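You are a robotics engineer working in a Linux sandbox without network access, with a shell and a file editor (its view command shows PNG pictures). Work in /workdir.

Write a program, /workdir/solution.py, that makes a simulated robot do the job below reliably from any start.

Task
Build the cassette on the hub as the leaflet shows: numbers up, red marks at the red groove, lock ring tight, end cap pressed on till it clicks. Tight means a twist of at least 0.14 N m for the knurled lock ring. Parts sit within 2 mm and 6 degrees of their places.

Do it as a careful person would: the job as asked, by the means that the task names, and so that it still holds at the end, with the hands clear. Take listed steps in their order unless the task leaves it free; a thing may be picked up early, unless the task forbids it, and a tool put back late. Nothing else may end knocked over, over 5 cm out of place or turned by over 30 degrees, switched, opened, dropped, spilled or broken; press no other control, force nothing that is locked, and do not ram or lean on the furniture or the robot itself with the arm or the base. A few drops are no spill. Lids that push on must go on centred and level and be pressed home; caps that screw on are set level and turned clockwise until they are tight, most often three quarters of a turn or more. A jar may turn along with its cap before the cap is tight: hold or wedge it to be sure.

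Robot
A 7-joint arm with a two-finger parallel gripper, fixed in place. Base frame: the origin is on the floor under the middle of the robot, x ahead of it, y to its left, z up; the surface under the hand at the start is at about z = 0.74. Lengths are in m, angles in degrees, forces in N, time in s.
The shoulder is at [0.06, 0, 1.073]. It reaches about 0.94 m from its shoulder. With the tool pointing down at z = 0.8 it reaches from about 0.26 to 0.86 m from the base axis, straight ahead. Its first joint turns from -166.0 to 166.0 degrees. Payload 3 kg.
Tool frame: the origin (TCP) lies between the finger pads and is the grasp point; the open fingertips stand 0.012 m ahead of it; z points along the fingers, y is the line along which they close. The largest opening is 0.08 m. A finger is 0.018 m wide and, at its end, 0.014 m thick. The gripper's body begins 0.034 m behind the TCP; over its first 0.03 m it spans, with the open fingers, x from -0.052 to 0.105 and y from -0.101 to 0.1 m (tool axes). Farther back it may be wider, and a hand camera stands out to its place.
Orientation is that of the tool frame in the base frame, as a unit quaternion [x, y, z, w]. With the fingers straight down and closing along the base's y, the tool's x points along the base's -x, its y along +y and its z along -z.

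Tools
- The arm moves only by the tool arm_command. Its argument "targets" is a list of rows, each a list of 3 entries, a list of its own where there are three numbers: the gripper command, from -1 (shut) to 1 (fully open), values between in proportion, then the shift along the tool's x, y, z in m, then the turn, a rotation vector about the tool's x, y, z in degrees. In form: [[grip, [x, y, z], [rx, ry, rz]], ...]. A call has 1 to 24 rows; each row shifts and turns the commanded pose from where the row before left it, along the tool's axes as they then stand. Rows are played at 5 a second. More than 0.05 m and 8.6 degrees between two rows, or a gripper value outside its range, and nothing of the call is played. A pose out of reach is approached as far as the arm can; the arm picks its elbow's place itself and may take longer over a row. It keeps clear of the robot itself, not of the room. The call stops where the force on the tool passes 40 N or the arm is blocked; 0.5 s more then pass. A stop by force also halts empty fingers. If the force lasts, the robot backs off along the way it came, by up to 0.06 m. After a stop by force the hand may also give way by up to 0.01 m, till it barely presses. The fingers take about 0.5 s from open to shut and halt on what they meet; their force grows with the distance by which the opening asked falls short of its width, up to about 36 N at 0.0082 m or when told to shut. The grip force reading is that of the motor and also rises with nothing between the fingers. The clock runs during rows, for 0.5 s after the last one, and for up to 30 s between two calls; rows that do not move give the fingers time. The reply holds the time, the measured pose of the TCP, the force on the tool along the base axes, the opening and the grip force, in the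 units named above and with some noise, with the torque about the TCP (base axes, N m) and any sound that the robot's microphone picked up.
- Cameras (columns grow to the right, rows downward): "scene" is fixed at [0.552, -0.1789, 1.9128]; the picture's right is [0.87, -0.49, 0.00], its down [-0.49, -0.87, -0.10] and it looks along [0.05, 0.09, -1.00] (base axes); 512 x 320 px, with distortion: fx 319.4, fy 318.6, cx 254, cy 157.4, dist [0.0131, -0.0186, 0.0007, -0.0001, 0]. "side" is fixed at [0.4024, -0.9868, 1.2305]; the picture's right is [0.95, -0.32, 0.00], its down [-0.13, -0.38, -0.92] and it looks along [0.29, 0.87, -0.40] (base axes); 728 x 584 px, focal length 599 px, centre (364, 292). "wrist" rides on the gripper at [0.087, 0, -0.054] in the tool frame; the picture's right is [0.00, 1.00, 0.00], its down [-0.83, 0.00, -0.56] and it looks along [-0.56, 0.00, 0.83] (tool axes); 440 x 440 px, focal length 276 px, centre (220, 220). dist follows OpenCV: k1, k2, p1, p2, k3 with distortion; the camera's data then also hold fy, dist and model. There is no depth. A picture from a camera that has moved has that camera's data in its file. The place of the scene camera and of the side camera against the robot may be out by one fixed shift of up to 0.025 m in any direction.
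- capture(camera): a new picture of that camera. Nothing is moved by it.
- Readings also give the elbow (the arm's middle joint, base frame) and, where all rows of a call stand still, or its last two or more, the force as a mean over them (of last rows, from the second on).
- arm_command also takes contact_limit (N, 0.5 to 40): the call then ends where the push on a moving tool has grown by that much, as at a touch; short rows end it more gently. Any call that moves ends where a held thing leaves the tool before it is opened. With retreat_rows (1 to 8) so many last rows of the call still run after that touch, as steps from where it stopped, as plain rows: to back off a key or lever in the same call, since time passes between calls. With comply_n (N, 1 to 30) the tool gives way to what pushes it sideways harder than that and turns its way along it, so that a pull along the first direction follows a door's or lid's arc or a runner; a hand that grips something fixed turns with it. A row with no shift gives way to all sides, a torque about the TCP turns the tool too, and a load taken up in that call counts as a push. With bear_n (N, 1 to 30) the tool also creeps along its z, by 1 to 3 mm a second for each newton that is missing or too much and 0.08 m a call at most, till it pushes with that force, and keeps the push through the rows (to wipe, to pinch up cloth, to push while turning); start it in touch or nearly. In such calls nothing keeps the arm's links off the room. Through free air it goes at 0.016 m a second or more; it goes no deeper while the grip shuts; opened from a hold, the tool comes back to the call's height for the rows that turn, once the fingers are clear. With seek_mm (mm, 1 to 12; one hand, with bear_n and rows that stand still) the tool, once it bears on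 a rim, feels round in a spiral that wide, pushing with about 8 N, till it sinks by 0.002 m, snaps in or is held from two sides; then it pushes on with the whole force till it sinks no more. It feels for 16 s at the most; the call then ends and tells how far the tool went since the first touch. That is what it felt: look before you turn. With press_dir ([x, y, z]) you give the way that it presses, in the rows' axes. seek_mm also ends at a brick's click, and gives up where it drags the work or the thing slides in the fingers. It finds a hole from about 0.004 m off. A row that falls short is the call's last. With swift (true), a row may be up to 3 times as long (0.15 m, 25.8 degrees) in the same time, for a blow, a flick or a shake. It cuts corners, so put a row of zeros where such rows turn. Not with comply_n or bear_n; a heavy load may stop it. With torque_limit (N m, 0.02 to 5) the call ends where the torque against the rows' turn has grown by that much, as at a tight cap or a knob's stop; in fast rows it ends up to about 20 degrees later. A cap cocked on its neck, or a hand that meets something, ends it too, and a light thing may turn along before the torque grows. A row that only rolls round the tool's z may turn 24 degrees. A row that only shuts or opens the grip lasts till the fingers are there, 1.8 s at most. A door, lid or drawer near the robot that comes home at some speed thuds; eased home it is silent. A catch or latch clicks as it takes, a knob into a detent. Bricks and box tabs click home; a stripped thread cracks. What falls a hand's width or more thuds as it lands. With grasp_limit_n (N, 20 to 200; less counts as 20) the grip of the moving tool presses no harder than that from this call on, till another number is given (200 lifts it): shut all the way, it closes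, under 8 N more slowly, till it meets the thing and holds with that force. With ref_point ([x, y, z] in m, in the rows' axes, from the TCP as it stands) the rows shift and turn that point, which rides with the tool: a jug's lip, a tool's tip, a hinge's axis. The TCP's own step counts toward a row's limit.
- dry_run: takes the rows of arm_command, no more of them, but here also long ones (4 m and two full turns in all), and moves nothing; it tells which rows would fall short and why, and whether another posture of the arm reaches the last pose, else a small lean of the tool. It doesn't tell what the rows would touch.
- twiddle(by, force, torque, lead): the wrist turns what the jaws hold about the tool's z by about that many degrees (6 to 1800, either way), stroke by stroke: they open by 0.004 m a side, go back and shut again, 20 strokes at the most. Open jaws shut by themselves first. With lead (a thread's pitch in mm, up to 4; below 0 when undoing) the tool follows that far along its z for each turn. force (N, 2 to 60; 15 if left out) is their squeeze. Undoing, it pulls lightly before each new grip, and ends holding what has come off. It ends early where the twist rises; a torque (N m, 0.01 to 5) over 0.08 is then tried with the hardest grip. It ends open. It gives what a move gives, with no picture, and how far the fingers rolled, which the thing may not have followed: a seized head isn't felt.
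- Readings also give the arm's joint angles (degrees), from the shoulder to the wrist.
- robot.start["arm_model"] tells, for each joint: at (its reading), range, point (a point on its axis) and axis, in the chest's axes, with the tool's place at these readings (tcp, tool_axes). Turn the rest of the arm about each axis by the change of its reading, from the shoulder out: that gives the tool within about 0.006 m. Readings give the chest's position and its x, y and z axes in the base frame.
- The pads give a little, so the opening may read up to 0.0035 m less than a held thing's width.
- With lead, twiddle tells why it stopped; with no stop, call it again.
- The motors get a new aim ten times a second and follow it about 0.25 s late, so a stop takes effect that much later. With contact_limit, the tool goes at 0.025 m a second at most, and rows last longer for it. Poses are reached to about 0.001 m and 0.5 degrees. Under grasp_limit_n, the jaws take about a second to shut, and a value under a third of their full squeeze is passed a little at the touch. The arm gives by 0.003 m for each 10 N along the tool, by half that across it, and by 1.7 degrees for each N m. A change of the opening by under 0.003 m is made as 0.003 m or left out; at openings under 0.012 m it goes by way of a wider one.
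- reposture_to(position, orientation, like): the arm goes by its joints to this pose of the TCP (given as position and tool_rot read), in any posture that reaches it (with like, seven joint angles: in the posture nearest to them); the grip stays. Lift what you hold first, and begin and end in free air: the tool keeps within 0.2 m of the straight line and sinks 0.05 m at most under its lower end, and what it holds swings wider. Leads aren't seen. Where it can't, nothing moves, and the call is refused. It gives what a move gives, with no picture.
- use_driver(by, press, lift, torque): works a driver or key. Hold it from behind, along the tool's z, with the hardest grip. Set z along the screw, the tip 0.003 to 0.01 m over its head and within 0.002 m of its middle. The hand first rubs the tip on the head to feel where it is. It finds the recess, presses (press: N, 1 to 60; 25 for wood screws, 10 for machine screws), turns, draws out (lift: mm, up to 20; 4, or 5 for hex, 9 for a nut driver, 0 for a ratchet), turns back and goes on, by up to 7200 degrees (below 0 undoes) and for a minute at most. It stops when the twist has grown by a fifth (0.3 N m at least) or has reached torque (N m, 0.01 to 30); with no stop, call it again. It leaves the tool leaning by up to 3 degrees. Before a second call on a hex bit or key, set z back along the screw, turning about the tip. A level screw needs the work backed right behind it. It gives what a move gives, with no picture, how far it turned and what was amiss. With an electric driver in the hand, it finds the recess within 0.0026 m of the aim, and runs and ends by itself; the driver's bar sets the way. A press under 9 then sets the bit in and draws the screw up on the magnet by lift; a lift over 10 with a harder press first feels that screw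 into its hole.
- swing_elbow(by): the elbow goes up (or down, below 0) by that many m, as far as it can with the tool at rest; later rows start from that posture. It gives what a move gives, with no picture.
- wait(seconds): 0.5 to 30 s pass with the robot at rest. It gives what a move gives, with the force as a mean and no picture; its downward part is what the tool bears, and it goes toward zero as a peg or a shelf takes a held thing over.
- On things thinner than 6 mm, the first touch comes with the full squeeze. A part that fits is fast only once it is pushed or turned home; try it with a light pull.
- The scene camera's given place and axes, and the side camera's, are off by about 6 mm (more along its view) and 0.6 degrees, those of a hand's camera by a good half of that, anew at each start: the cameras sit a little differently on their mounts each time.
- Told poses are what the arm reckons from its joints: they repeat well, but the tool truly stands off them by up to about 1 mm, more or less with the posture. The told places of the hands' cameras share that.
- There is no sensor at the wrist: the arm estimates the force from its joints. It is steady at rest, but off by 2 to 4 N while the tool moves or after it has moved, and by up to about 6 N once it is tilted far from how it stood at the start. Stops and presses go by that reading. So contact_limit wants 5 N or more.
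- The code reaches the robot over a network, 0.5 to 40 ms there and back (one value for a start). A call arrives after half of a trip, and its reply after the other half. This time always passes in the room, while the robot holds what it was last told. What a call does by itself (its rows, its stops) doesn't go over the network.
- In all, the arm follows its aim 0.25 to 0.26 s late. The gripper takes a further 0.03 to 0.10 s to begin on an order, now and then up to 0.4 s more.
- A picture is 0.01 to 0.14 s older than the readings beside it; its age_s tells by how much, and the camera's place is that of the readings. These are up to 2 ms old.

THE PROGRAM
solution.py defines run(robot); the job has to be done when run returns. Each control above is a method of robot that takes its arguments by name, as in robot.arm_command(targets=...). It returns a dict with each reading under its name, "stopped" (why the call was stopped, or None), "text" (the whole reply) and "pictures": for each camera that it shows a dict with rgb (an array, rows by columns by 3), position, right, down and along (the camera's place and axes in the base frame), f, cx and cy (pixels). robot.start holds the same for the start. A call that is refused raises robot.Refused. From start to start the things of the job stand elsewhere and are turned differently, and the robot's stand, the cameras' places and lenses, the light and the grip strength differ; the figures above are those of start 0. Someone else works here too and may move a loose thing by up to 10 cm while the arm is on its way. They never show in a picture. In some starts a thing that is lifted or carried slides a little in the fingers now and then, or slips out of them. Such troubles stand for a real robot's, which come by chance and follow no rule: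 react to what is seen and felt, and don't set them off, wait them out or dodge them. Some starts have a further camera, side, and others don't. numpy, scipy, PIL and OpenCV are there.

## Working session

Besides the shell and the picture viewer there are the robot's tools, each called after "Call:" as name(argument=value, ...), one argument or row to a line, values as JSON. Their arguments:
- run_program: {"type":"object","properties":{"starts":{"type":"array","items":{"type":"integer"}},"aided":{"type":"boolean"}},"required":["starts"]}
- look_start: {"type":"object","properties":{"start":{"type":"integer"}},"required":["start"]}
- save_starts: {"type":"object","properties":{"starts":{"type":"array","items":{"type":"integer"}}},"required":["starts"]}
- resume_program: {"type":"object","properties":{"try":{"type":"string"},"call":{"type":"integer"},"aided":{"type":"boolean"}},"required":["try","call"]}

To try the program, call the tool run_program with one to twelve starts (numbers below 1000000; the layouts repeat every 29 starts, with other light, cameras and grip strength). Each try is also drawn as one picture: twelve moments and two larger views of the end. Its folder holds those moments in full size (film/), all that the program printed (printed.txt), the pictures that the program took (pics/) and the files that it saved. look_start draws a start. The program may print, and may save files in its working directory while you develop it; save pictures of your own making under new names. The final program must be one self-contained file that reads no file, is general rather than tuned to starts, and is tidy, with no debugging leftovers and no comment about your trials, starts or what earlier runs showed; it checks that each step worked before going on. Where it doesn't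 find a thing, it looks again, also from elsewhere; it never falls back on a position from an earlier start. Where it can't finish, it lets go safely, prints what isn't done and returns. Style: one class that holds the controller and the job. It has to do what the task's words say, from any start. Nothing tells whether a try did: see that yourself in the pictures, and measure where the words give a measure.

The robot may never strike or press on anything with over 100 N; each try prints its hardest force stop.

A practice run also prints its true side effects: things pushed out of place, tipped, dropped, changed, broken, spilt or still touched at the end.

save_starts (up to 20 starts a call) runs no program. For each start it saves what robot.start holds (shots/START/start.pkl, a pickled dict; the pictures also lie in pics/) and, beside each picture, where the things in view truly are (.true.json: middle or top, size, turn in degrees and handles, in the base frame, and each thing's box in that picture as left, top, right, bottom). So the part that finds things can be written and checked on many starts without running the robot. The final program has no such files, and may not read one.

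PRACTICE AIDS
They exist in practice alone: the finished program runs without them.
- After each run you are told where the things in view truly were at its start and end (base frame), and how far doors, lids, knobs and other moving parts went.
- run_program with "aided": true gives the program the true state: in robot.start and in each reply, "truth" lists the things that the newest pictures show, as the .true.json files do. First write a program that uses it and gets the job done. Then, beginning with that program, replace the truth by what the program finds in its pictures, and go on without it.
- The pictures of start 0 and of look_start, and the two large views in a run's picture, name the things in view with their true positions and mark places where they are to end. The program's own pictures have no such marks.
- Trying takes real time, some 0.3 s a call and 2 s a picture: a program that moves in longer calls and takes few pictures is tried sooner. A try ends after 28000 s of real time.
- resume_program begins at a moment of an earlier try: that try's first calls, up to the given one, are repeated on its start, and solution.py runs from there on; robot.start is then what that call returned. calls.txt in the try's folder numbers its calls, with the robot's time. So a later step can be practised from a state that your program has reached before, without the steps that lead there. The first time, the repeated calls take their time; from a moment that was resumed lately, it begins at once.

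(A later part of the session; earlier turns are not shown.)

```bash
cd /workdir && wc -l src/*.py && cat src/g_job.py
```

```text
   73 src/a_geo.py
  133 src/b_pic.py
   81 src/c_out.py
   80 src/d_parts.py
   95 src/e_find.py
   63 src/f_arm.py
  518 src/g_job.py
   18 src/z_dbg.py
 1061 total


# ---------------------------------------------------------------- the controller and the job

TRAVEL = HUB_RIM + 90   # height of the fingers on the way between places

# Rounds of views over the table: azimuth, distance from the shoulder, the hand's yaw against the azimuth, its pitch.
SURVEYS = [[(azimuth, 570, 0, 18) for azimuth in (28, -8, -42)],
           [(azimuth, 640, 180, 30) for azimuth in (-40, -8, 24)],
           [(azimuth, 480, 0, 25) for azimuth in (50, 12, -26, -62)]]


class CassetteBuilder:
    """Drives the arm through the leaflet's steps and checks each of them in the wrist camera."""

    def __init__(self, robot):
        self.robot = robot
        start, model = robot.start, robot.start['arm_model']
        chest = pose_of(np.transpose(start['chest axes']), 1000 * np.array(start['chest position']))
        self.arm = Record(at=np.array(model['at']), range=np.array(model['range']),
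                          axes=[chest[:3, :3] @ axis / norm(axis) for axis in model['axis']],
                          points=apply(chest, 1000 * np.array(model['point'])),
                          tool=chest @ pose_of(np.transpose(model['tool_axes']), 1000 * np.array(model['tcp'])))
        self.read(start)
        self.aim = self.tool        # the commanded pose, from which rows count
        self.asked = 80.0           # the commanded opening
        self.mount = CAMERA_MOUNT
        self.steps = leaflet()
        self.done = 0
        self.rounds = 0
        self.sightings = []
        self.hub = self.table_hue = None

    # ------------------------------------------------------------ controller

    def read(self, reply):
        self.reply = reply
        self.tool = pose_of(Rotation.from_quat(reply['tool_rot']).as_matrix(), 1000 * np.array(reply['position']))
        self.opening = 1000 * reply['opening']

    def play(self, rows, **limits):
        grip = float(np.clip(self.asked / 40 - 1, -1, 1))
        self.read(self.robot.arm_command(targets=[[grip, *row] for row in rows], **limits))
        if self.reply['stopped']:
            self.aim = self.tool
            print('    STOP', self.reply['stopped'], self.tool[:3, 3].round(1), self.reply['ft_force'])  #D
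        if self.reply.get('heard'): print('    HEARD', self.reply['heard'])  #D
        return not self.reply['stopped']

    def move(self, *goals, step=40.0, step_angle=8.0, **limits):
        """Goes straight from goal to goal; tells whether it got there without a stop."""
        rows, aims = [], [self.aim]
        for goal in goals:
            for pose in between(aims[-1], goal, step, step_angle):
                change = inv(aims[-1]) @ pose
                way, swing = change[:3, 3].round(1), turn_vector(change).round(1)
                rows.append([(way / 1000).tolist(), swing.tolist()])
                aims.append(aims[-1] @ shift(*way) @ turn(swing))
        self.aim = aims[-1]
        return all(self.play(rows[i:i + 24], **limits) for i in range(0, len(rows), 24))

    def rise(self, by, **how):
        return self.move(shift(z=by) @ self.aim, **how)

    def jaws(self, opening):
        self.asked = opening
        self.play([[[0, 0, 0], [0, 0, 0]]] * 3)

    def travel(self, goal):
        """Goes up to the travelling height and over to the goal, or to above it; tells whether it got there."""
        if self.aim[2, 3] < TRAVEL - 5 and not self.move(at_height(self.aim, TRAVEL), step=25):
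            return False
        goal = at_height(goal, max(goal[2, 3], TRAVEL))
        joints = posture(self.arm, goal)[1]
        if joints is None:
            print('    no posture')  #D
            return False
        try:
            self.read(self.robot.reposture_to(position=(goal[:3, 3] / 1000).tolist(), like=joints.tolist(),
                                              orientation=Rotation.from_matrix(goal[:3, :3]).as_quat().tolist()))
        except self.robot.Refused as e:
            print('    REFUSED', e, joints.round())  #D
            return False
        if self.reply['stopped']: print('    STOP travel', self.reply['stopped'], self.tool[:3, 3].round(1))  #D
        self.aim = self.tool if self.reply['stopped'] else goal
        return not self.reply['stopped']

    def shoot(self):
        return self.robot.capture(camera='wrist')['pictures']['wrist'], self.opening

    def look(self):
        return make_picture(*self.shoot(), self.mount)

    def view_of(self, place, distance, yaw, pitch):
        """The tool pose that has the place in the middle of the picture."""
        return shift(*place) @ pose_of((hand(yaw, pitch) @ self.mount)[:3, :3]) @ shift(z=-distance) @ inv(self.mount)

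    def strain(self, tool):
        return posture(self.arm, tool)[0]

    def holds(self, part):
        return abs(self.opening - part.width) < 2.5

    # ------------------------------------------------------------ finding things

    def tour(self):
        """Shots of the table from the next round of viewpoints."""
        self.jaws(80)
        shots = []
        for azimuth, out, yaw, pitch in SURVEYS[self.rounds % len(SURVEYS)]:
            place = self.arm.points[0] * [1, 1, 0] + apply(turn(Z, azimuth), (out, 0, ON_PEG))
            if self.travel(self.view_of(place, 420, azimuth + yaw, pitch)):
                shots.append(self.shoot())
        self.rounds += 1
        return shots

    def wanted(self):
        return list({part.name: part for part, _ in self.steps[self.done:]}.values())

    def take_stock(self, pictures):
        """Notes where the parts that are still wanted show."""
        self.sightings = sort_out([seen for picture in pictures for part in self.wanted()
                                   for seen in find(picture, part, part.lies_at,
                                                    on_plane(picture, picture.centre, ON_PEG), 360)
                                   if norm(seen.pose[:2, 3] - self.hub[:2, 3]) > 40])
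        print('  stock', [(s.part.name[:3], *s.pose[:2, 3].round().astype(int).tolist(), round(float(s.score), 2)) for s in self.sightings])  #D

    def survey(self):
        self.take_stock([make_picture(*shot, self.mount) for shot in self.tour()])

    def get_bearings(self):
        """Calibrates the camera on the fingers, then finds the hub and the parts."""
        shots = []
        for _ in SURVEYS:
            shots += self.tour()
            narrow = []
            for opening in (45, 12):
                self.jaws(opening)
                narrow.append(self.shoot())
            self.mount, match = calibrate([make_picture(*shot) for shot in shots[-3:] + narrow])
            print('cal', (inv(CAMERA_MOUNT) @ self.mount)[:3, 3].round(2), turn_vector(inv(CAMERA_MOUNT) @ self.mount).round(2), round(match, 2))  #D
            pictures = [make_picture(*shot, self.mount) for shot in shots]
            hubs = sort_out([seen for picture in pictures
                             for seen in find(picture, HUB, HUB_RIM, on_plane(picture, picture.centre, HUB_RIM), 240)])
            if match > 0.6 and any(self.measure_hub(seen.pose) for seen in hubs[:2]):
                self.table_hue = np.median([hue_of(picture.tones[:300]) for picture in pictures], (0, 1, 2))
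                return self.take_stock(pictures)
        raise RuntimeError('the hub was not found')

    def hub_view(self, hub, side):
        """A close picture of the hub's top from one side, and the hub's pose in it."""
        tool = self.view_of(hub[:3, 3], 140, heading(hub[:3, 3] - self.arm.points[0]), 25)
        tool = shift(*apply(turn(Z, side), (45, 0, 0))) @ tool
        if not (self.move(tool) if norm((tool - self.aim)[:2, 3]) < 100 and self.aim[2, 3] < TRAVEL
                else self.travel(tool) and self.move(tool)):
            raise RuntimeError('the arm cannot look at the hub')
        picture = self.look()
        return picture, self.hub_in(picture, hub, reach=6)

    def measure_hub(self, hub):
        """Sets the hub's pose from views all round it and one that faces its groove."""
        self.jaws(80)
        views = [self.hub_view(hub, side) for side in (60, 180, 300)]
        groove, _ = max((groove_angle(*view) for view in views), key=lambda found: found[1])
        views.append(self.hub_view(views[-1][1], groove))
        hub = level(np.mean([pose[:3, 3] for _, pose in views], 0))
        outlines = [(picture, hub_outline(picture, hub)) for picture, _ in views]
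        hub = fit(outlines, hub, (3, 3, 3, 0.01, 0.01, 0.01), (2, 1.5, 1))
        groove, red = groove_angle(views[-1][0], self.hub_in(views[-1][0], hub))
        self.hub = level(hub[:3, 3], groove)
        print('hub', hub[:3, 3].round(2), 'groove %.1f red %.2f' % (groove % 360, red), [round(float(agreement(*view, hub)), 2) for view in outlines])  #D
        return red > 0.1 and np.mean([agreement(*view, hub) for view in outlines]) > 0.5

    @staticmethod
    def hub_in(picture, hub, part=None, reach=1.8):
        """The hub as this picture places it: the arm's own errors differ a little from posture to posture."""
        hub = best_pose(picture, hub_outline(picture, hub, part), around(hub, reach, 0.3))
        return fit([(picture, hub_outline(picture, hub, part))], hub, (2, 2, 0.05, 0.01, 0.01, 0.01), (1.5, 1, 1))

    def locate(self, part):
        """Takes the best sighting of the part off the list; looks over the table again where there is none."""
        for _ in range(len(SURVEYS) + 1):
            for index, seen in enumerate(self.sightings):
                if seen.part is part:
                    return self.sightings.pop(index)
            self.survey()
        raise RuntimeError(f'the {part.name} was not found')

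    # ------------------------------------------------------------ taking things

    def bulk(self, count):
        """The hub with so many parts on it, as cylinders."""
        return HUB_BULK + [(part.radius, top + 2) for part, top in self.steps[:count]]

    def choose_grip(self, seen, grips, count, elsewhere=()):
        """The grip that leaves the hand most room and the arm at ease, here and at the part's later poses."""
        part, best, least = seen.part, None, np.inf
        costs = []
        for grip in grips:
            tool = seen.pose @ grip
            room = clearance(tool, part.opening, self.hub, self.bulk(count))
            cost = 2 * max(0, 1 - room / 25) ** 2 if room > 3 else np.inf
            if part.lies_at < ON_PEG:
                prints = box((-12, 12), (part.width / 2 + 9, part.opening / 2 + 20), (12, 12))
                prints = apply(tool, np.vstack([prints, prints * [1, -1, 1]])) * [1, 1, 0] + Z * (TABLE + 5)
                cost += 8 * (1 - bare(seen.picture, prints, self.table_hue).mean())
            costs.append(cost)
        for index in np.argsort(costs):
            cost, tool = costs[index], seen.pose @ grips[index]
            for pose in [tool, at_height(tool, TRAVEL)] + [other @ grips[index] for other in elsewhere]:
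                cost += self.strain(pose) / 2 if cost < least - 0.01 else np.inf
            if cost < least:
                best, least = grips[index], cost
        if best is not None: print('  grip %s cost %.2f room %.0f yaw %.0f pitch %.0f' % (part.name, least, clearance(seen.pose @ best, part.opening, self.hub, self.bulk(count)), heading(-(seen.pose @ best)[:3, 0]), lean(best @ turn(X, 180))))  #D
        return best

    def home_in(self, seen, grip):
        """Brings the open fingers down to just over the part; gives its exact pose, or None if it is not there."""
        part, pose = seen.part, seen.pose
        if not (self.travel(pose @ grip) and self.move(shift(z=30) @ pose @ grip, step=30)):
            return None
        picture = self.look()
        found = find(picture, part, pose[2, 3], pose[:3, 3], 15)
        if not found:
            print('    not at hover')  #D
            return None
        if part.round or part is GUARD:
            off = wrap(heading(found[0].pose[:3, 0]) - heading(pose[:3, 0]))
            found[0].pose = found[0].pose @ turn(Z, -off if part.round else -60 * round(off / 60))
        if abs(wrap(heading(found[0].pose[:3, 0]) - heading(pose[:3, 0]))) > 12:
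            print('    mark differs')  #D
            self.sightings.insert(0, found[0])
            return None
        pose = fit([(picture, part.outline)], found[0].pose, (2, 2, 2, 0.01, 0.01, 0.01 if part.round else 2))
        dip = pose[2, 3] - apply(pose @ grip, [LOW_CORNER, LOW_CORNER * [-1, 1, 1]])[:, 2].min()
        self.move(shift(z=dip + 5) @ pose @ grip, step=15)
        picture = self.look()
        first = pose  #D
        pose = fit([(picture, part.outline)], pose, (2, 2, 1, 0.01, 0.01, 0.01 if part.round else 2))
        print('    hover', pose[:3, 3].round(1), 'd', (pose - seen.pose)[:3, 3].round(1), (pose - first)[:3, 3].round(1), 'sc %.2f %.2f' % (found[0].score, agreement(picture, part.outline, pose)))  #D
        return pose if agreement(picture, part.outline, pose) > part.least else None

    def land(self, goal, slack):
        """Lowers the open fingers to the goal, again and with a corrected aim until they stand within the slack."""
        aim, over = goal, self.aim[2, 3] - goal[2, 3]
        for attempt in range(7):
            self.move(aim, step=2, contact_limit=8)
            off = apply(self.tool, LOW_CORNER) - apply(goal, LOW_CORNER)
            print('    down', apply(turn(Z, -heading(-goal[:3, 0])), off).round(1), 'F', self.reply['ft_force'])  #D
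            if norm(off[:2]) < slack * (1 + attempt / 8) or attempt == 6:
                return
            aim = shift(*-0.6 * off[:2]) @ aim
            self.move(shift(z=over - 2) @ aim, step=4)

    def take(self, seen, grip):
        """Grips the part and lifts it; gives its pose in the tool's frame, or None."""
        part = seen.part
        self.jaws(part.opening)
        pose = self.home_in(seen, grip)
        if pose is None:
            return None
        self.land(pose @ grip, part.slack)
        held = inv(self.tool) @ pose
        self.jaws(part.squeeze)
        print('    op %.1f' % self.opening)  #D
        if self.holds(part) and self.rise(8, step=2) and self.rise(35, step=15) and self.holds(part):
            held = self.in_hand(part, held, self.look())
            if held is not None:
                return held
        print('    take failed op %.1f' % self.opening)  #D
        self.jaws(part.opening)
        return None

    def in_hand(self, part, held, picture):
        """The held part's pose in the tool's frame as the picture shows it, wherever it has slid; or None."""
        play = (3, 3, 2, 0.01, 0.01, 0.01) if part.round else (3, 3, 3, 4, 4, 3)
        pivot = shift(*LOW_CORNER)
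        slides = [picture.tool @ pivot @ shift(x, 0, z) @ turn(Y, swing) @ inv(pivot) @ held for x in range(-6, 7)
                  for z in range(-6, 9, 2) for swing in (range(0, 1) if part.round else range(-36, 37, 2))]
        poses = [fit([(picture, part.outline)], picture.tool @ held, play, (5, 4, 3, 2, 1.5)),
                 fit([(picture, part.outline)], best_pose(picture, part.outline, slides), play)]
        scores = agreement(picture, part.outline, poses)
        pose = poses[int(scores[1] > scores[0] + 0.04)]
        print('    held', (pose - picture.tool @ held)[:3, 3].round(1), turn_vector(pose @ inv(picture.tool @ held)).round(1), 'sc', scores.round(2), 'op %.1f' % self.opening)  #D
        return inv(picture.tool) @ pose if scores.max() > 0.3 else None

    # ------------------------------------------------------------ making room

    def free_spot(self, seen, grip):
        """The nearest pose on bare table where the hand can take the part from above, past the finished stack."""
        spots = around(seen.pose, 200, 20)
        patch = np.vstack([circle(radius, TABLE - seen.pose[2, 3], 24)[:, :3] for radius in (5, 22, 38, 54)])
        for spot in sorted(spots, key=lambda spot: norm(spot - seen.pose)):
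            points = apply(spot, patch)
            itself = norm(points[:, :2] - seen.pose[:2, 3], axis=1) < seen.part.radius + 12
            if (norm(spot[:2, 3] - self.hub[:2, 3]) > 160
                    and all(norm(spot[:2, 3] - other.pose[:2, 3]) > 75 for other in self.sightings)
                    and (bare(seen.picture, points, self.table_hue) | itself).all()
                    and self.strain(spot @ grip) + self.strain(at_height(spot @ grip, TRAVEL)) < 2):
                return spot
        return None

    def overview(self, seen):
        """The part as it shows now from straight above, with the table round it; None if it is not near there."""
        place = seen.pose[:3, 3]
        self.jaws(80)
        if not self.travel(self.view_of(place, 330, heading(place - self.arm.points[0]), 20)):
            return None
        found = find(self.look(), seen.part, seen.part.lies_at, place, 130)
        return found[0] if found else None

    def make_room(self, part):
        """Moves the lock ring or end cap away from the hub, where the stack would keep the hand from it."""
        for _ in range(5):
            seen = self.overview(self.locate(part))
            if seen is None:
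                continue
            if norm(seen.pose[:2, 3] - self.hub[:2, 3]) > 140:
                return self.sightings.insert(0, seen)
            grip = self.choose_grip(seen, part.slanted, self.done)
            spot = None if grip is None else self.free_spot(seen, grip)
            held = None if spot is None else self.take(seen, grip)
            if held is not None:
                print('    spot', spot[:3, 3].round())  #D
                goal = at_height(spot, part.lies_at) @ inv(held)
                if self.travel(goal) and self.move(shift(z=8) @ goal, step=25):
                    self.move(shift(z=-0.5) @ goal, step=2, contact_limit=6)
                self.jaws(part.opening)
                seen.pose = spot
            self.sightings.insert(0, seen)
        raise RuntimeError(f'the {part.name} could not be moved clear of the hub')

    # ------------------------------------------------------------ the stack

    def best_turn(self, part, held):
        """How to turn the part on the hub: its mark to the groove, or else as suits the arm."""
        if part.teeth:
            return np.eye(4)
        turns = [turn(Z, angle) for angle in range(0, 360, 60 if part is GUARD else 30)]
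        return min(turns, key=lambda each: self.strain(self.hub @ each @ inv(held)))

    def sight(self, part, held, hub):
        """The hub's pose and the held part's pose in the tool, both from one picture."""
        picture = self.look()
        held = self.in_hand(part, held, picture) if self.holds(part) else None
        if held is None:
            return hub, None
        hub = self.hub_in(picture, hub, picture.tool @ held)
        r = inv(hub) @ picture.tool @ held  #D
        print('    sight', r[:3, 3].round(1), turn_vector(r).round(1), 'hub', (hub - self.hub)[:2, 3].round(1), 'q %.2f' % agreement(picture, hub_outline(picture, hub, picture.tool @ held), hub), 'e', (self.tool - self.aim)[:3, 3].round(1), 'F', self.reply['ft_force'])  #D
        return hub, held

    def thread_on(self, part, held):
        """Brings the held part down over the splines until they guide it; tells whether it is on them."""
        hub, twist = self.hub, self.best_turn(part, held)
        side = heading((twist @ inv(held))[:3, 1] if not part.pinched else -(twist @ inv(held))[:3, 0])

        def tool(height, off=0.0, tilt=0.0):
            entry = turn(Z, side) @ shift(off, 0, height) @ turn(Y, tilt) @ turn(Z, -side)
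            return shift(*bias) @ hub @ entry @ twist @ inv(held)

        bias = np.zeros(2)
        if not (self.travel(tool(0)) and self.move(tool(part.thickness + 24), step=20)):
            return False
        hub, held = self.sight(part, held, hub)
        extra = max(part.thickness - 1.8, 0) if part.teeth else 0
        for attempt in range(6):
            if held is None or not self.move(tool(extra + 6), step=5, contact_limit=12):
                return False
            hub, held = self.sight(part, held, hub)
            if held is None:
                return False
            if part is GUARD:
                self.move(tool(-33), step=5)
                hub, held = self.sight(part, held, hub)
                return held is not None and self.move(tool(-39), step=1)
            # The low side of the tilted bore dips outside the rim and is drawn against it; then the part is levelled.
            dip = extra - 0.4 - 0.3 * min(attempt, 2)
            self.move(tool(extra + 5, 1.2, 5.5), tool(dip + 2.2, 1.2, 5.5), tool(dip + 2, -0.9, 5.5),
                      tool(dip - 0.5, -0.7), tool(1.0 if extra else -2.2, -0.2), step=1, step_angle=1.5)
            hub, held = self.sight(part, held, hub)
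            if held is None:
                return False
            off = (self.tool @ held - hub)[:3, 3]
            if off[2] < extra + 0.7 and self.tool[2, 3] - self.aim[2, 3] < 1.8:
                return True
            print('    BLOCKED', apply(turn(Z, -side) @ inv(level((0, 0, 0), heading(hub[:3, 0]))), off).round(1))  #D
            bias = np.clip(bias - 0.6 * off[:2], -1, 1)
        return False

    def is_seated(self, part, top, twist=np.eye(4)):
        """Whether the part shows on the hub at the height of its seat."""
        picture = self.look()
        hub = self.hub_in(picture, self.hub) if top < 0 else self.hub
        outline = circle(part.radius, 0, 60) if part.round and top < 0 else part.outline
        tries = [around(hub @ shift(z=top) @ turn(Z, a), 1.2, 0.3) for a in (range(0, 60, 2) if part is GUARD else [0])]
        pose = fit([(picture, outline)], best_pose(picture, outline, tries),
                   (1.5, 1.5, 4, 0.5, 0.5, 0.01 if part.round else 2), (3, 2, 1.5))
        off, score = inv(hub @ shift(z=top)) @ pose, agreement(picture, outline, pose)
        print('    seat', off[:3, 3].round(1), turn_vector(off).round(1), 'sc %.2f' % score, has_colour(picture, part, pose))  #D
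        return score > 0.4 and abs(off[2, 3]) < (3 if part.round else 1.8) and norm(off[:2, 3]) < 2

    def stack(self, part, top):
        """Puts the guard, the shim, a spacer or a sprocket on the hub."""
        for _ in range(4):
            seen = self.locate(part)
            grip = self.choose_grip(seen, part.grips, self.done, [self.hub, self.hub] if part.teeth else [])
            held = None if grip is None else self.take(seen, grip)
            if held is None:
                continue
            on = self.thread_on(part, held)
            self.jaws(part.opening)
            self.move(at_height(self.aim, self.hub[2, 3] + 30), step=10)
            if self.is_seated(part, top):
                return
            break  #D
        raise RuntimeError(f'the {part.name} did not go on')

    # ------------------------------------------------------------ lock ring and end cap

    def bring_over(self, part):
        """Takes the lock ring or end cap from above and holds it over the axle; gives its tool pose for each height."""
        self.make_room(part)
        seen = self.locate(part)
        grip = self.choose_grip(seen, part.grips, self.done)
        held = None if grip is None else self.take(seen, grip)
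        if held is None:
            return None
        upright = at_height(self.hub, 0) @ turn(Z, -heading(self.hub[:3, 0])) @ hand(heading(self.hub[:3, 3] - self.arm.points[0]) + 45, 0)

        def tool(height):
            return shift(*hub[:3, 3] + Z * height - (upright @ held)[:3, 3]) @ upright

        hub = self.hub
        if not (self.travel(tool(0)) and self.move(tool(part.thickness + 38), step=20)):
            return None
        picture = self.look()
        held = self.in_hand(part, held, picture) if self.holds(part) else None
        if held is None:
            return None
        if part is LOCK_RING:
            hub = self.hub_in(picture, hub)
        else:
            top = shift(z=self.steps[self.done - 1][1])
            ring = best_pose(picture, LOCK_RING.outline, around(hub @ top, 1.8, 0.3))
            hub = fit([(picture, LOCK_RING.outline)], ring, (2, 2, 0.05, 0.01, 0.01, 0.01), (1.5, 1)) @ inv(top)
        print('    axis', (hub - self.hub)[:2, 3].round(1))  #D
        return tool

    def screw_on(self, part, top):
        """Sets the lock ring level on its thread and turns it until it is tight."""
        for _ in range(3):
            tool = self.bring_over(part)
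            if tool is None:
                continue
            self.move(tool(part.thickness + 4), step=5)
            self.move(tool(part.thickness), step=1, contact_limit=7)
            print('    ring at', (self.tool - tool(0))[:3, 3].round(1), self.reply['ft_force'])  #D
            self.jaws(part.opening)
            tight = 0
            for turns in range(14):
                self.move(tool(max(top + 0.5, part.thickness - 1 - turns)), step=2)
                self.read(self.robot.twiddle(by=360, lead=1.0, torque=0.25, force=20))
                self.aim, self.asked = self.tool, self.opening
                print('    tw', (self.tool - tool(0))[:3, 3].round(1), self.reply['stopped'], self.reply.get('fingers rolled'), self.reply.get('heard'))  #D
                tight = tight + 1 if 'torque asked' in (self.reply['stopped'] or '') else 0
                if tight == 2:
                    break
            self.jaws(60)
            self.rise(35, step=15)
            if self.is_seated(part, top) and tight == 2:
                return
            break  #D
        raise RuntimeError('the lock ring is not tight')

    def press_on(self, part, top):
        """Presses the end cap on the axle until it clicks."""
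        for _ in range(3):
            tool = self.bring_over(part)
            if tool is None:
                continue
            self.move(tool(top + 15), step=5)
            clicked = False
            for height in np.arange(top + 13, top - 10, -1.5):
                moved = self.move(tool(height), step=1)
                if clicked or not moved or self.reply['ft_force'][2] > 32:
                    break
                clicked = 'snap' in str(self.reply.get('heard'))
            print('    cap', (self.tool - tool(0))[:3, 3].round(1), round(height, 1), self.reply['ft_force'], clicked)  #D
            self.move(self.tool)
            self.jaws(part.opening + 10)
            self.rise(30, step=15)
            if self.is_seated(part, top) and clicked:
                return
            break  #D
        raise RuntimeError('the end cap did not click on')

    # ------------------------------------------------------------ the whole job

    def build(self):
        try:
            self.get_bearings()
            for part in (LOCK_RING, END_CAP):
                self.make_room(part)
            for part, top in self.steps:
                print('*', part.name, self.reply['clock'])  #D
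                action = self.screw_on if part is LOCK_RING else self.press_on if part is END_CAP else self.stack
                action(part, top)
                self.done += 1
        except (RuntimeError, self.robot.Refused) as trouble:
            print(f'Stopped: {trouble}. Not done:', ', '.join(part.name for part, _ in self.steps[self.done:]))
        else:
            print('The cassette is built: lock ring tight, end cap clicked on.')
        self.move(at_height(self.aim, max(self.aim[2, 3], TRAVEL + 40)))


def run(robot):
    CassetteBuilder(robot).build()
```

```bash
cd /workdir && cat runs/025_start6/log.txt | tail -80
```

```text
      [c087]    seat [-0.3  0.1 -0.4] [ 0.1 -0.  -0.4] sc 0.64 True
* spacer 364.6
  grip spacer cost 0.00 room 71 yaw -0 pitch 30
      [c088]      [c089]    hover [473.5  35.5 765.9] d [ 1.   0.2 -0.1] [ 0.3 -0.1  0.1] sc 0.77 0.71
    down [ 0.4 -0.3 -0.1] F [1.1, 0.2, -1.3]
    op 41.5
      [c090]    held [ 1.   0.1 -0.3] [-0.  0.  0.] sc [0.84 0.84] op 41.5
      [c091]    held [ 0.  -0.1 -0.1] [ 0.  0. -0.] sc [0.76 0.76] op 41.5
    sight [ 0.9 -0.1 27.1] [ -0.2  -0.1 149.8] hub [0.  0.4] q 0.83 e [-0.1 -0.4  0.5] F [-0.8, -1.3, -1.2]
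      [c092]    held [-0.2  0.2  0.2] [-0.  0.  0.] sc [0.65 0.66] op 41.5
    sight [ 1.  -1.1  7.2] [ -0.3  -0.1 149.8] hub [0.1 0.2] q 0.73 e [ 0.1 -0.2  0.7] F [-1.0, -1.4, 0.1]
      [c093]    held [-0.2  0.1  0.2] [-0.  0.  0.] sc [0.74 0.74] op 41.5
    sight [ 0.7 -0.3 -1.3] [  0.1   0.2 150.2] hub [0.3 0.1] q 0.81 e [ 0.6 -0.6  0.6] F [0.9, 0.1, 0.7]
      [c094]    seat [ 0.6 -0.2  1.2] [-0.1  0.1  0. ] sc 0.59 True
* 20T sprocket 391.4
  grip 20T sprocket cost 0.03 room 77 yaw 49 pitch 32
      [c095]      [c096]    hover [ 571.5 -580.5  764.8] d [ 1.5 -2.3 -0.7] [ 0.1  0.2 -0.1] sc 0.95 0.94
    down [ 0.1 -0.3  2.1] F [-1.6, -1.0, 4.4]
    op 6.1
      [c097]    held [ 0.2 -0.8  0.3] [-0.7  0.7  0.8] sc [0.88 0.88] op 6.1
      [c098]    held [-0.1 -0.1  0.4] [0.4 0.4 0.2] sc [0.56 0.57] op 6.1
    sight [ 1.   0.1 27. ] [-0.1 -0.4  0.3] hub [-0.3 -0.1] q 0.78 e [ 0.1 -0.5  0.6] F [-0.6, 0.9, -1.1]
      [c099]    held [ 0.   0.4 -0.3] [-0.5 -0.9 -0.2] sc [0.51 0.51] op 6.1
    sight [ 1.2 -1.2  5.8] [ 0.2  1.  -0.4] hub [ 0.2 -0.1] q 0.73 e [-0.2  0.3 -0.2] F [0.1, 0.1, 2.2]
      [c100]    held [ 0.3 -0.1 -1.7] [-0.3 -3.  -0.3] sc [0.68 0.68] op 6.1
    sight [ 0.1 -0.2 -3.2] [ 0.5  2.7 -0.4] hub [-0.1 -0.2] q 0.79 e [ 0.7 -0.5  0.4] F [3.8, -1.5, -0.3]
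      [c101]    seat [-0.2  0.1 -0.2] [ 0.1 -0.1 -0.3] sc 0.63 True
* spacer 420.9
  grip spacer cost 0.00 room 77 yaw -40 pitch 30
      [c102]      [c103]    hover [ 480.4 -465.6  766.9] d [ 0.6 -1.   1. ] [-0.7  0.4  0.3] sc 0.78 0.72
    down [ 0.   0.1 -0.3] F [-0.4, -0.4, 1.3]
    op 41.5
      [c104]    held [ 1.8 -1.5 -1.5] [ 0.  0. -0.] sc [0.62 0.83] op 41.5
      [c105]    held [-0. -0.  0.] [-0.  0. -0.] sc [0.76 0.76] op 41.5
    sight [ 0.7 -0.6 26.6] [   0.4    0.  -150. ] hub [-0.2  0. ] q 0.84 e [0.3 0.  0. ] F [-0.2, -1.5, -0.8]
      [c106]    held [ 0.   0.  -0.1] [ 0. -0. -0.] sc [0.69 0.69] op 41.5
    sight [ 0.7 -0.6  6.3] [   0.4    0.1 -150. ] hub [-0.1 -0.1] q 0.75 e [ 0.3 -0.1  0.3] F [0.5, -1.7, -1.5]
      [c107]    held [-0.7  0.1  0.7] [ 0. -0.  0.] sc [0.7  0.69] op 41.5
    sight [ 0.7 -0.1 -0.6] [  -0.1    0.2 -150. ] hub [ 0.1 -0. ] q 0.83 e [ 1.  -0.3  0.9] F [0.5, -0.4, 2.1]
      [c108]    seat [-0.1 -0.   1.1] [-0. -0.  0.] sc 0.61 True
* 18T sprocket 447.0
  grip 18T sprocket cost 0.01 room 65 yaw -16 pitch 30
      [c109]      [c110]    hover [566.7 209.1 764.8] d [ 2.2  0.1 -1.5] [ 0.2 -0.   0. ] sc 0.92 0.90
    down [ 0.  -0.2  0.3] F [0.1, 0.2, 0.8]
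    op 73.7
      [c111]    held [ 1.  -0.4 -0. ] [ 0.4  0.3 -0.1] sc [0.73 0.73] op 73.7
      [c112]    held [-0.1  0.2 -0. ] [-0.4 -0.8  0.1] sc [0.67 0.67] op 73.7
    sight [ 1.4 -0.9 26. ] [0.3 0.9 0.1] hub [0.2 0.1] q 0.77 e [-0.4 -0.   0.1] F [-0.2, 0.2, -0.5]
      [c113]    held [-0.   0.   0.5] [-0.   0.2  0.3] sc [0.71 0.71] op 73.7
    sight [ 0.3 -0.3  6.9] [-0.   0.   0.4] hub [0.1 0.2] q 0.79 e [ 0.5 -0.6  0.3] F [-0.7, 0.2, -0.1]
      [c114]    held [-0.1  0.   0.1] [ 0.5 -0.1 -0. ] sc [0.75 0.75] op 73.7
    sight [1.  0.1 1.5] [-0.3  0.2 -0. ] hub [0.4 0.2] q 0.80 e [ 0.  -0.9  3.5] F [-2.2, -0.1, 8.2]
    BLOCKED [-1.1 -0.3  1.4]
      [c115]    held [ 0.  -0.  -0.1] [-0.1 -0.2 -0. ] sc [0.71 0.71] op 73.7
    sight [-0.3 -1.   5.6] [ 0.2  0.2 -0.1] hub [0.1 0.5] q 0.78 e [ 0.1 -0.3 -0.3] F [-1.8, -2.1, -2.1]
      [c116]    held [-0.  -0.   0.1] [0.2 0.2 0.1] sc [0.73 0.73] op 73.7
    sight [ 0.2 -0.7  1.4] [ 0.1 -0.1 -0.1] hub [0.1 0.2] q 0.79 e [ 0.3 -0.8  3.3] F [1.5, -0.9, 6.2]
    BLOCKED [ 0.2 -0.4  1.2]
      [c117]    held [0.  0.  0.1] [-0.3  0.   0. ] sc [0.7 0.7] op 73.7
    sight [ 0.4 -1.6  6. ] [ 0.2 -0.  -0.1] hub [ 0.2 -0. ] q 0.78 e [ 0.3  0.1 -0.6] F [1.0, -1.4, -0.5]
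      [c118]    held [-0.1 -0.  -0.1] [ 0.3  0.  -0.2] sc [0.71 0.71] op 73.7
    sight [ 0.2 -0.4  1.3] [-0.1  0.3 -0.1] hub [0.1 0.1] q 0.78 e [ 0.7 -0.7  3.5] F [0.2, 0.3, 7.4]
    BLOCKED [ 0.3 -0.6  1.1]
      [c119]    held [0.1 0.  0.1] [-0.2  0.1  0.1] sc [0.7 0.7] op 73.7
    sight [ 1.2 -1.3  5.9] [-0.  0.  0.] hub [0.1 0. ] q 0.75 e [ 0.  -0.1 -0.4] F [0.6, 0.6, -0.5]
      [c120]    held [-0.1 -0.  -0.1] [ 0.4 -0.2 -0.1] sc [0.73 0.73] op 73.7
    sight [ 0.7 -1.1  1.3] [-0.1  0.4 -0. ] hub [0.1 0.2] q 0.76 e [ 0.5 -0.2  3.5] F [-1.1, 1.3, 8.7]
    BLOCKED [0.3 0.2 1.2]
      [c121]    held [0.1 0.  0.1] [-0.3  0.1  0.1] sc [0.7 0.7] op 73.7
    sight [ 1.5 -1.6  6.4] [0.2 0.1 0.1] hub [0.4 0. ] q 0.75 e [-0.5 -0.  -0.4] F [0.6, -0.7, 0.6]
      [c122]    held [-0.1 -0.  -0.1] [ 0.3 -0.1 -0.1] sc [0.72 0.72] op 73.7
    sight [ 0.6 -0.8  1.4] [-0.2  0.3  0. ] hub [0.4 0.1] q 0.78 e [ 0.5 -0.3  3.5] F [-3.2, 0.8, 8.4]
    BLOCKED [ 0.1 -0.1  1.2]
      [c123]    held [0.1 0.  0. ] [-0.2 -0.   0.1] sc [0.7 0.7] op 73.7
    sight [ 1.2 -1.2  6.1] [-0.1  0.1  0. ] hub [0.3 0.1] q 0.75 e [-0.4 -0.3 -0.2] F [-2.6, 0.6, 0.1]
      [c124]    held [-0.1 -0.   0. ] [ 0.2 -0.  -0. ] sc [0.72 0.72] op 73.7
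    sight [ 0.5 -1.   1.5] [-0.1  0.2  0.1] hub [0.3 0.2] q 0.77 e [ 0.6 -0.3  3.5] F [-3.2, 0.7, 8.3]
    BLOCKED [0.1 0.  1.4]
      [c125]    seat [-1.2 -0.7  0.6] [-0.2  0.1  0.8] sc 0.14 True
Stopped: the 18T sprocket did not go on. Not done: 18T sprocket, spacer, 16T sprocket, spacer, 14T sprocket, 12T sprocket, lock ring, end cap
```

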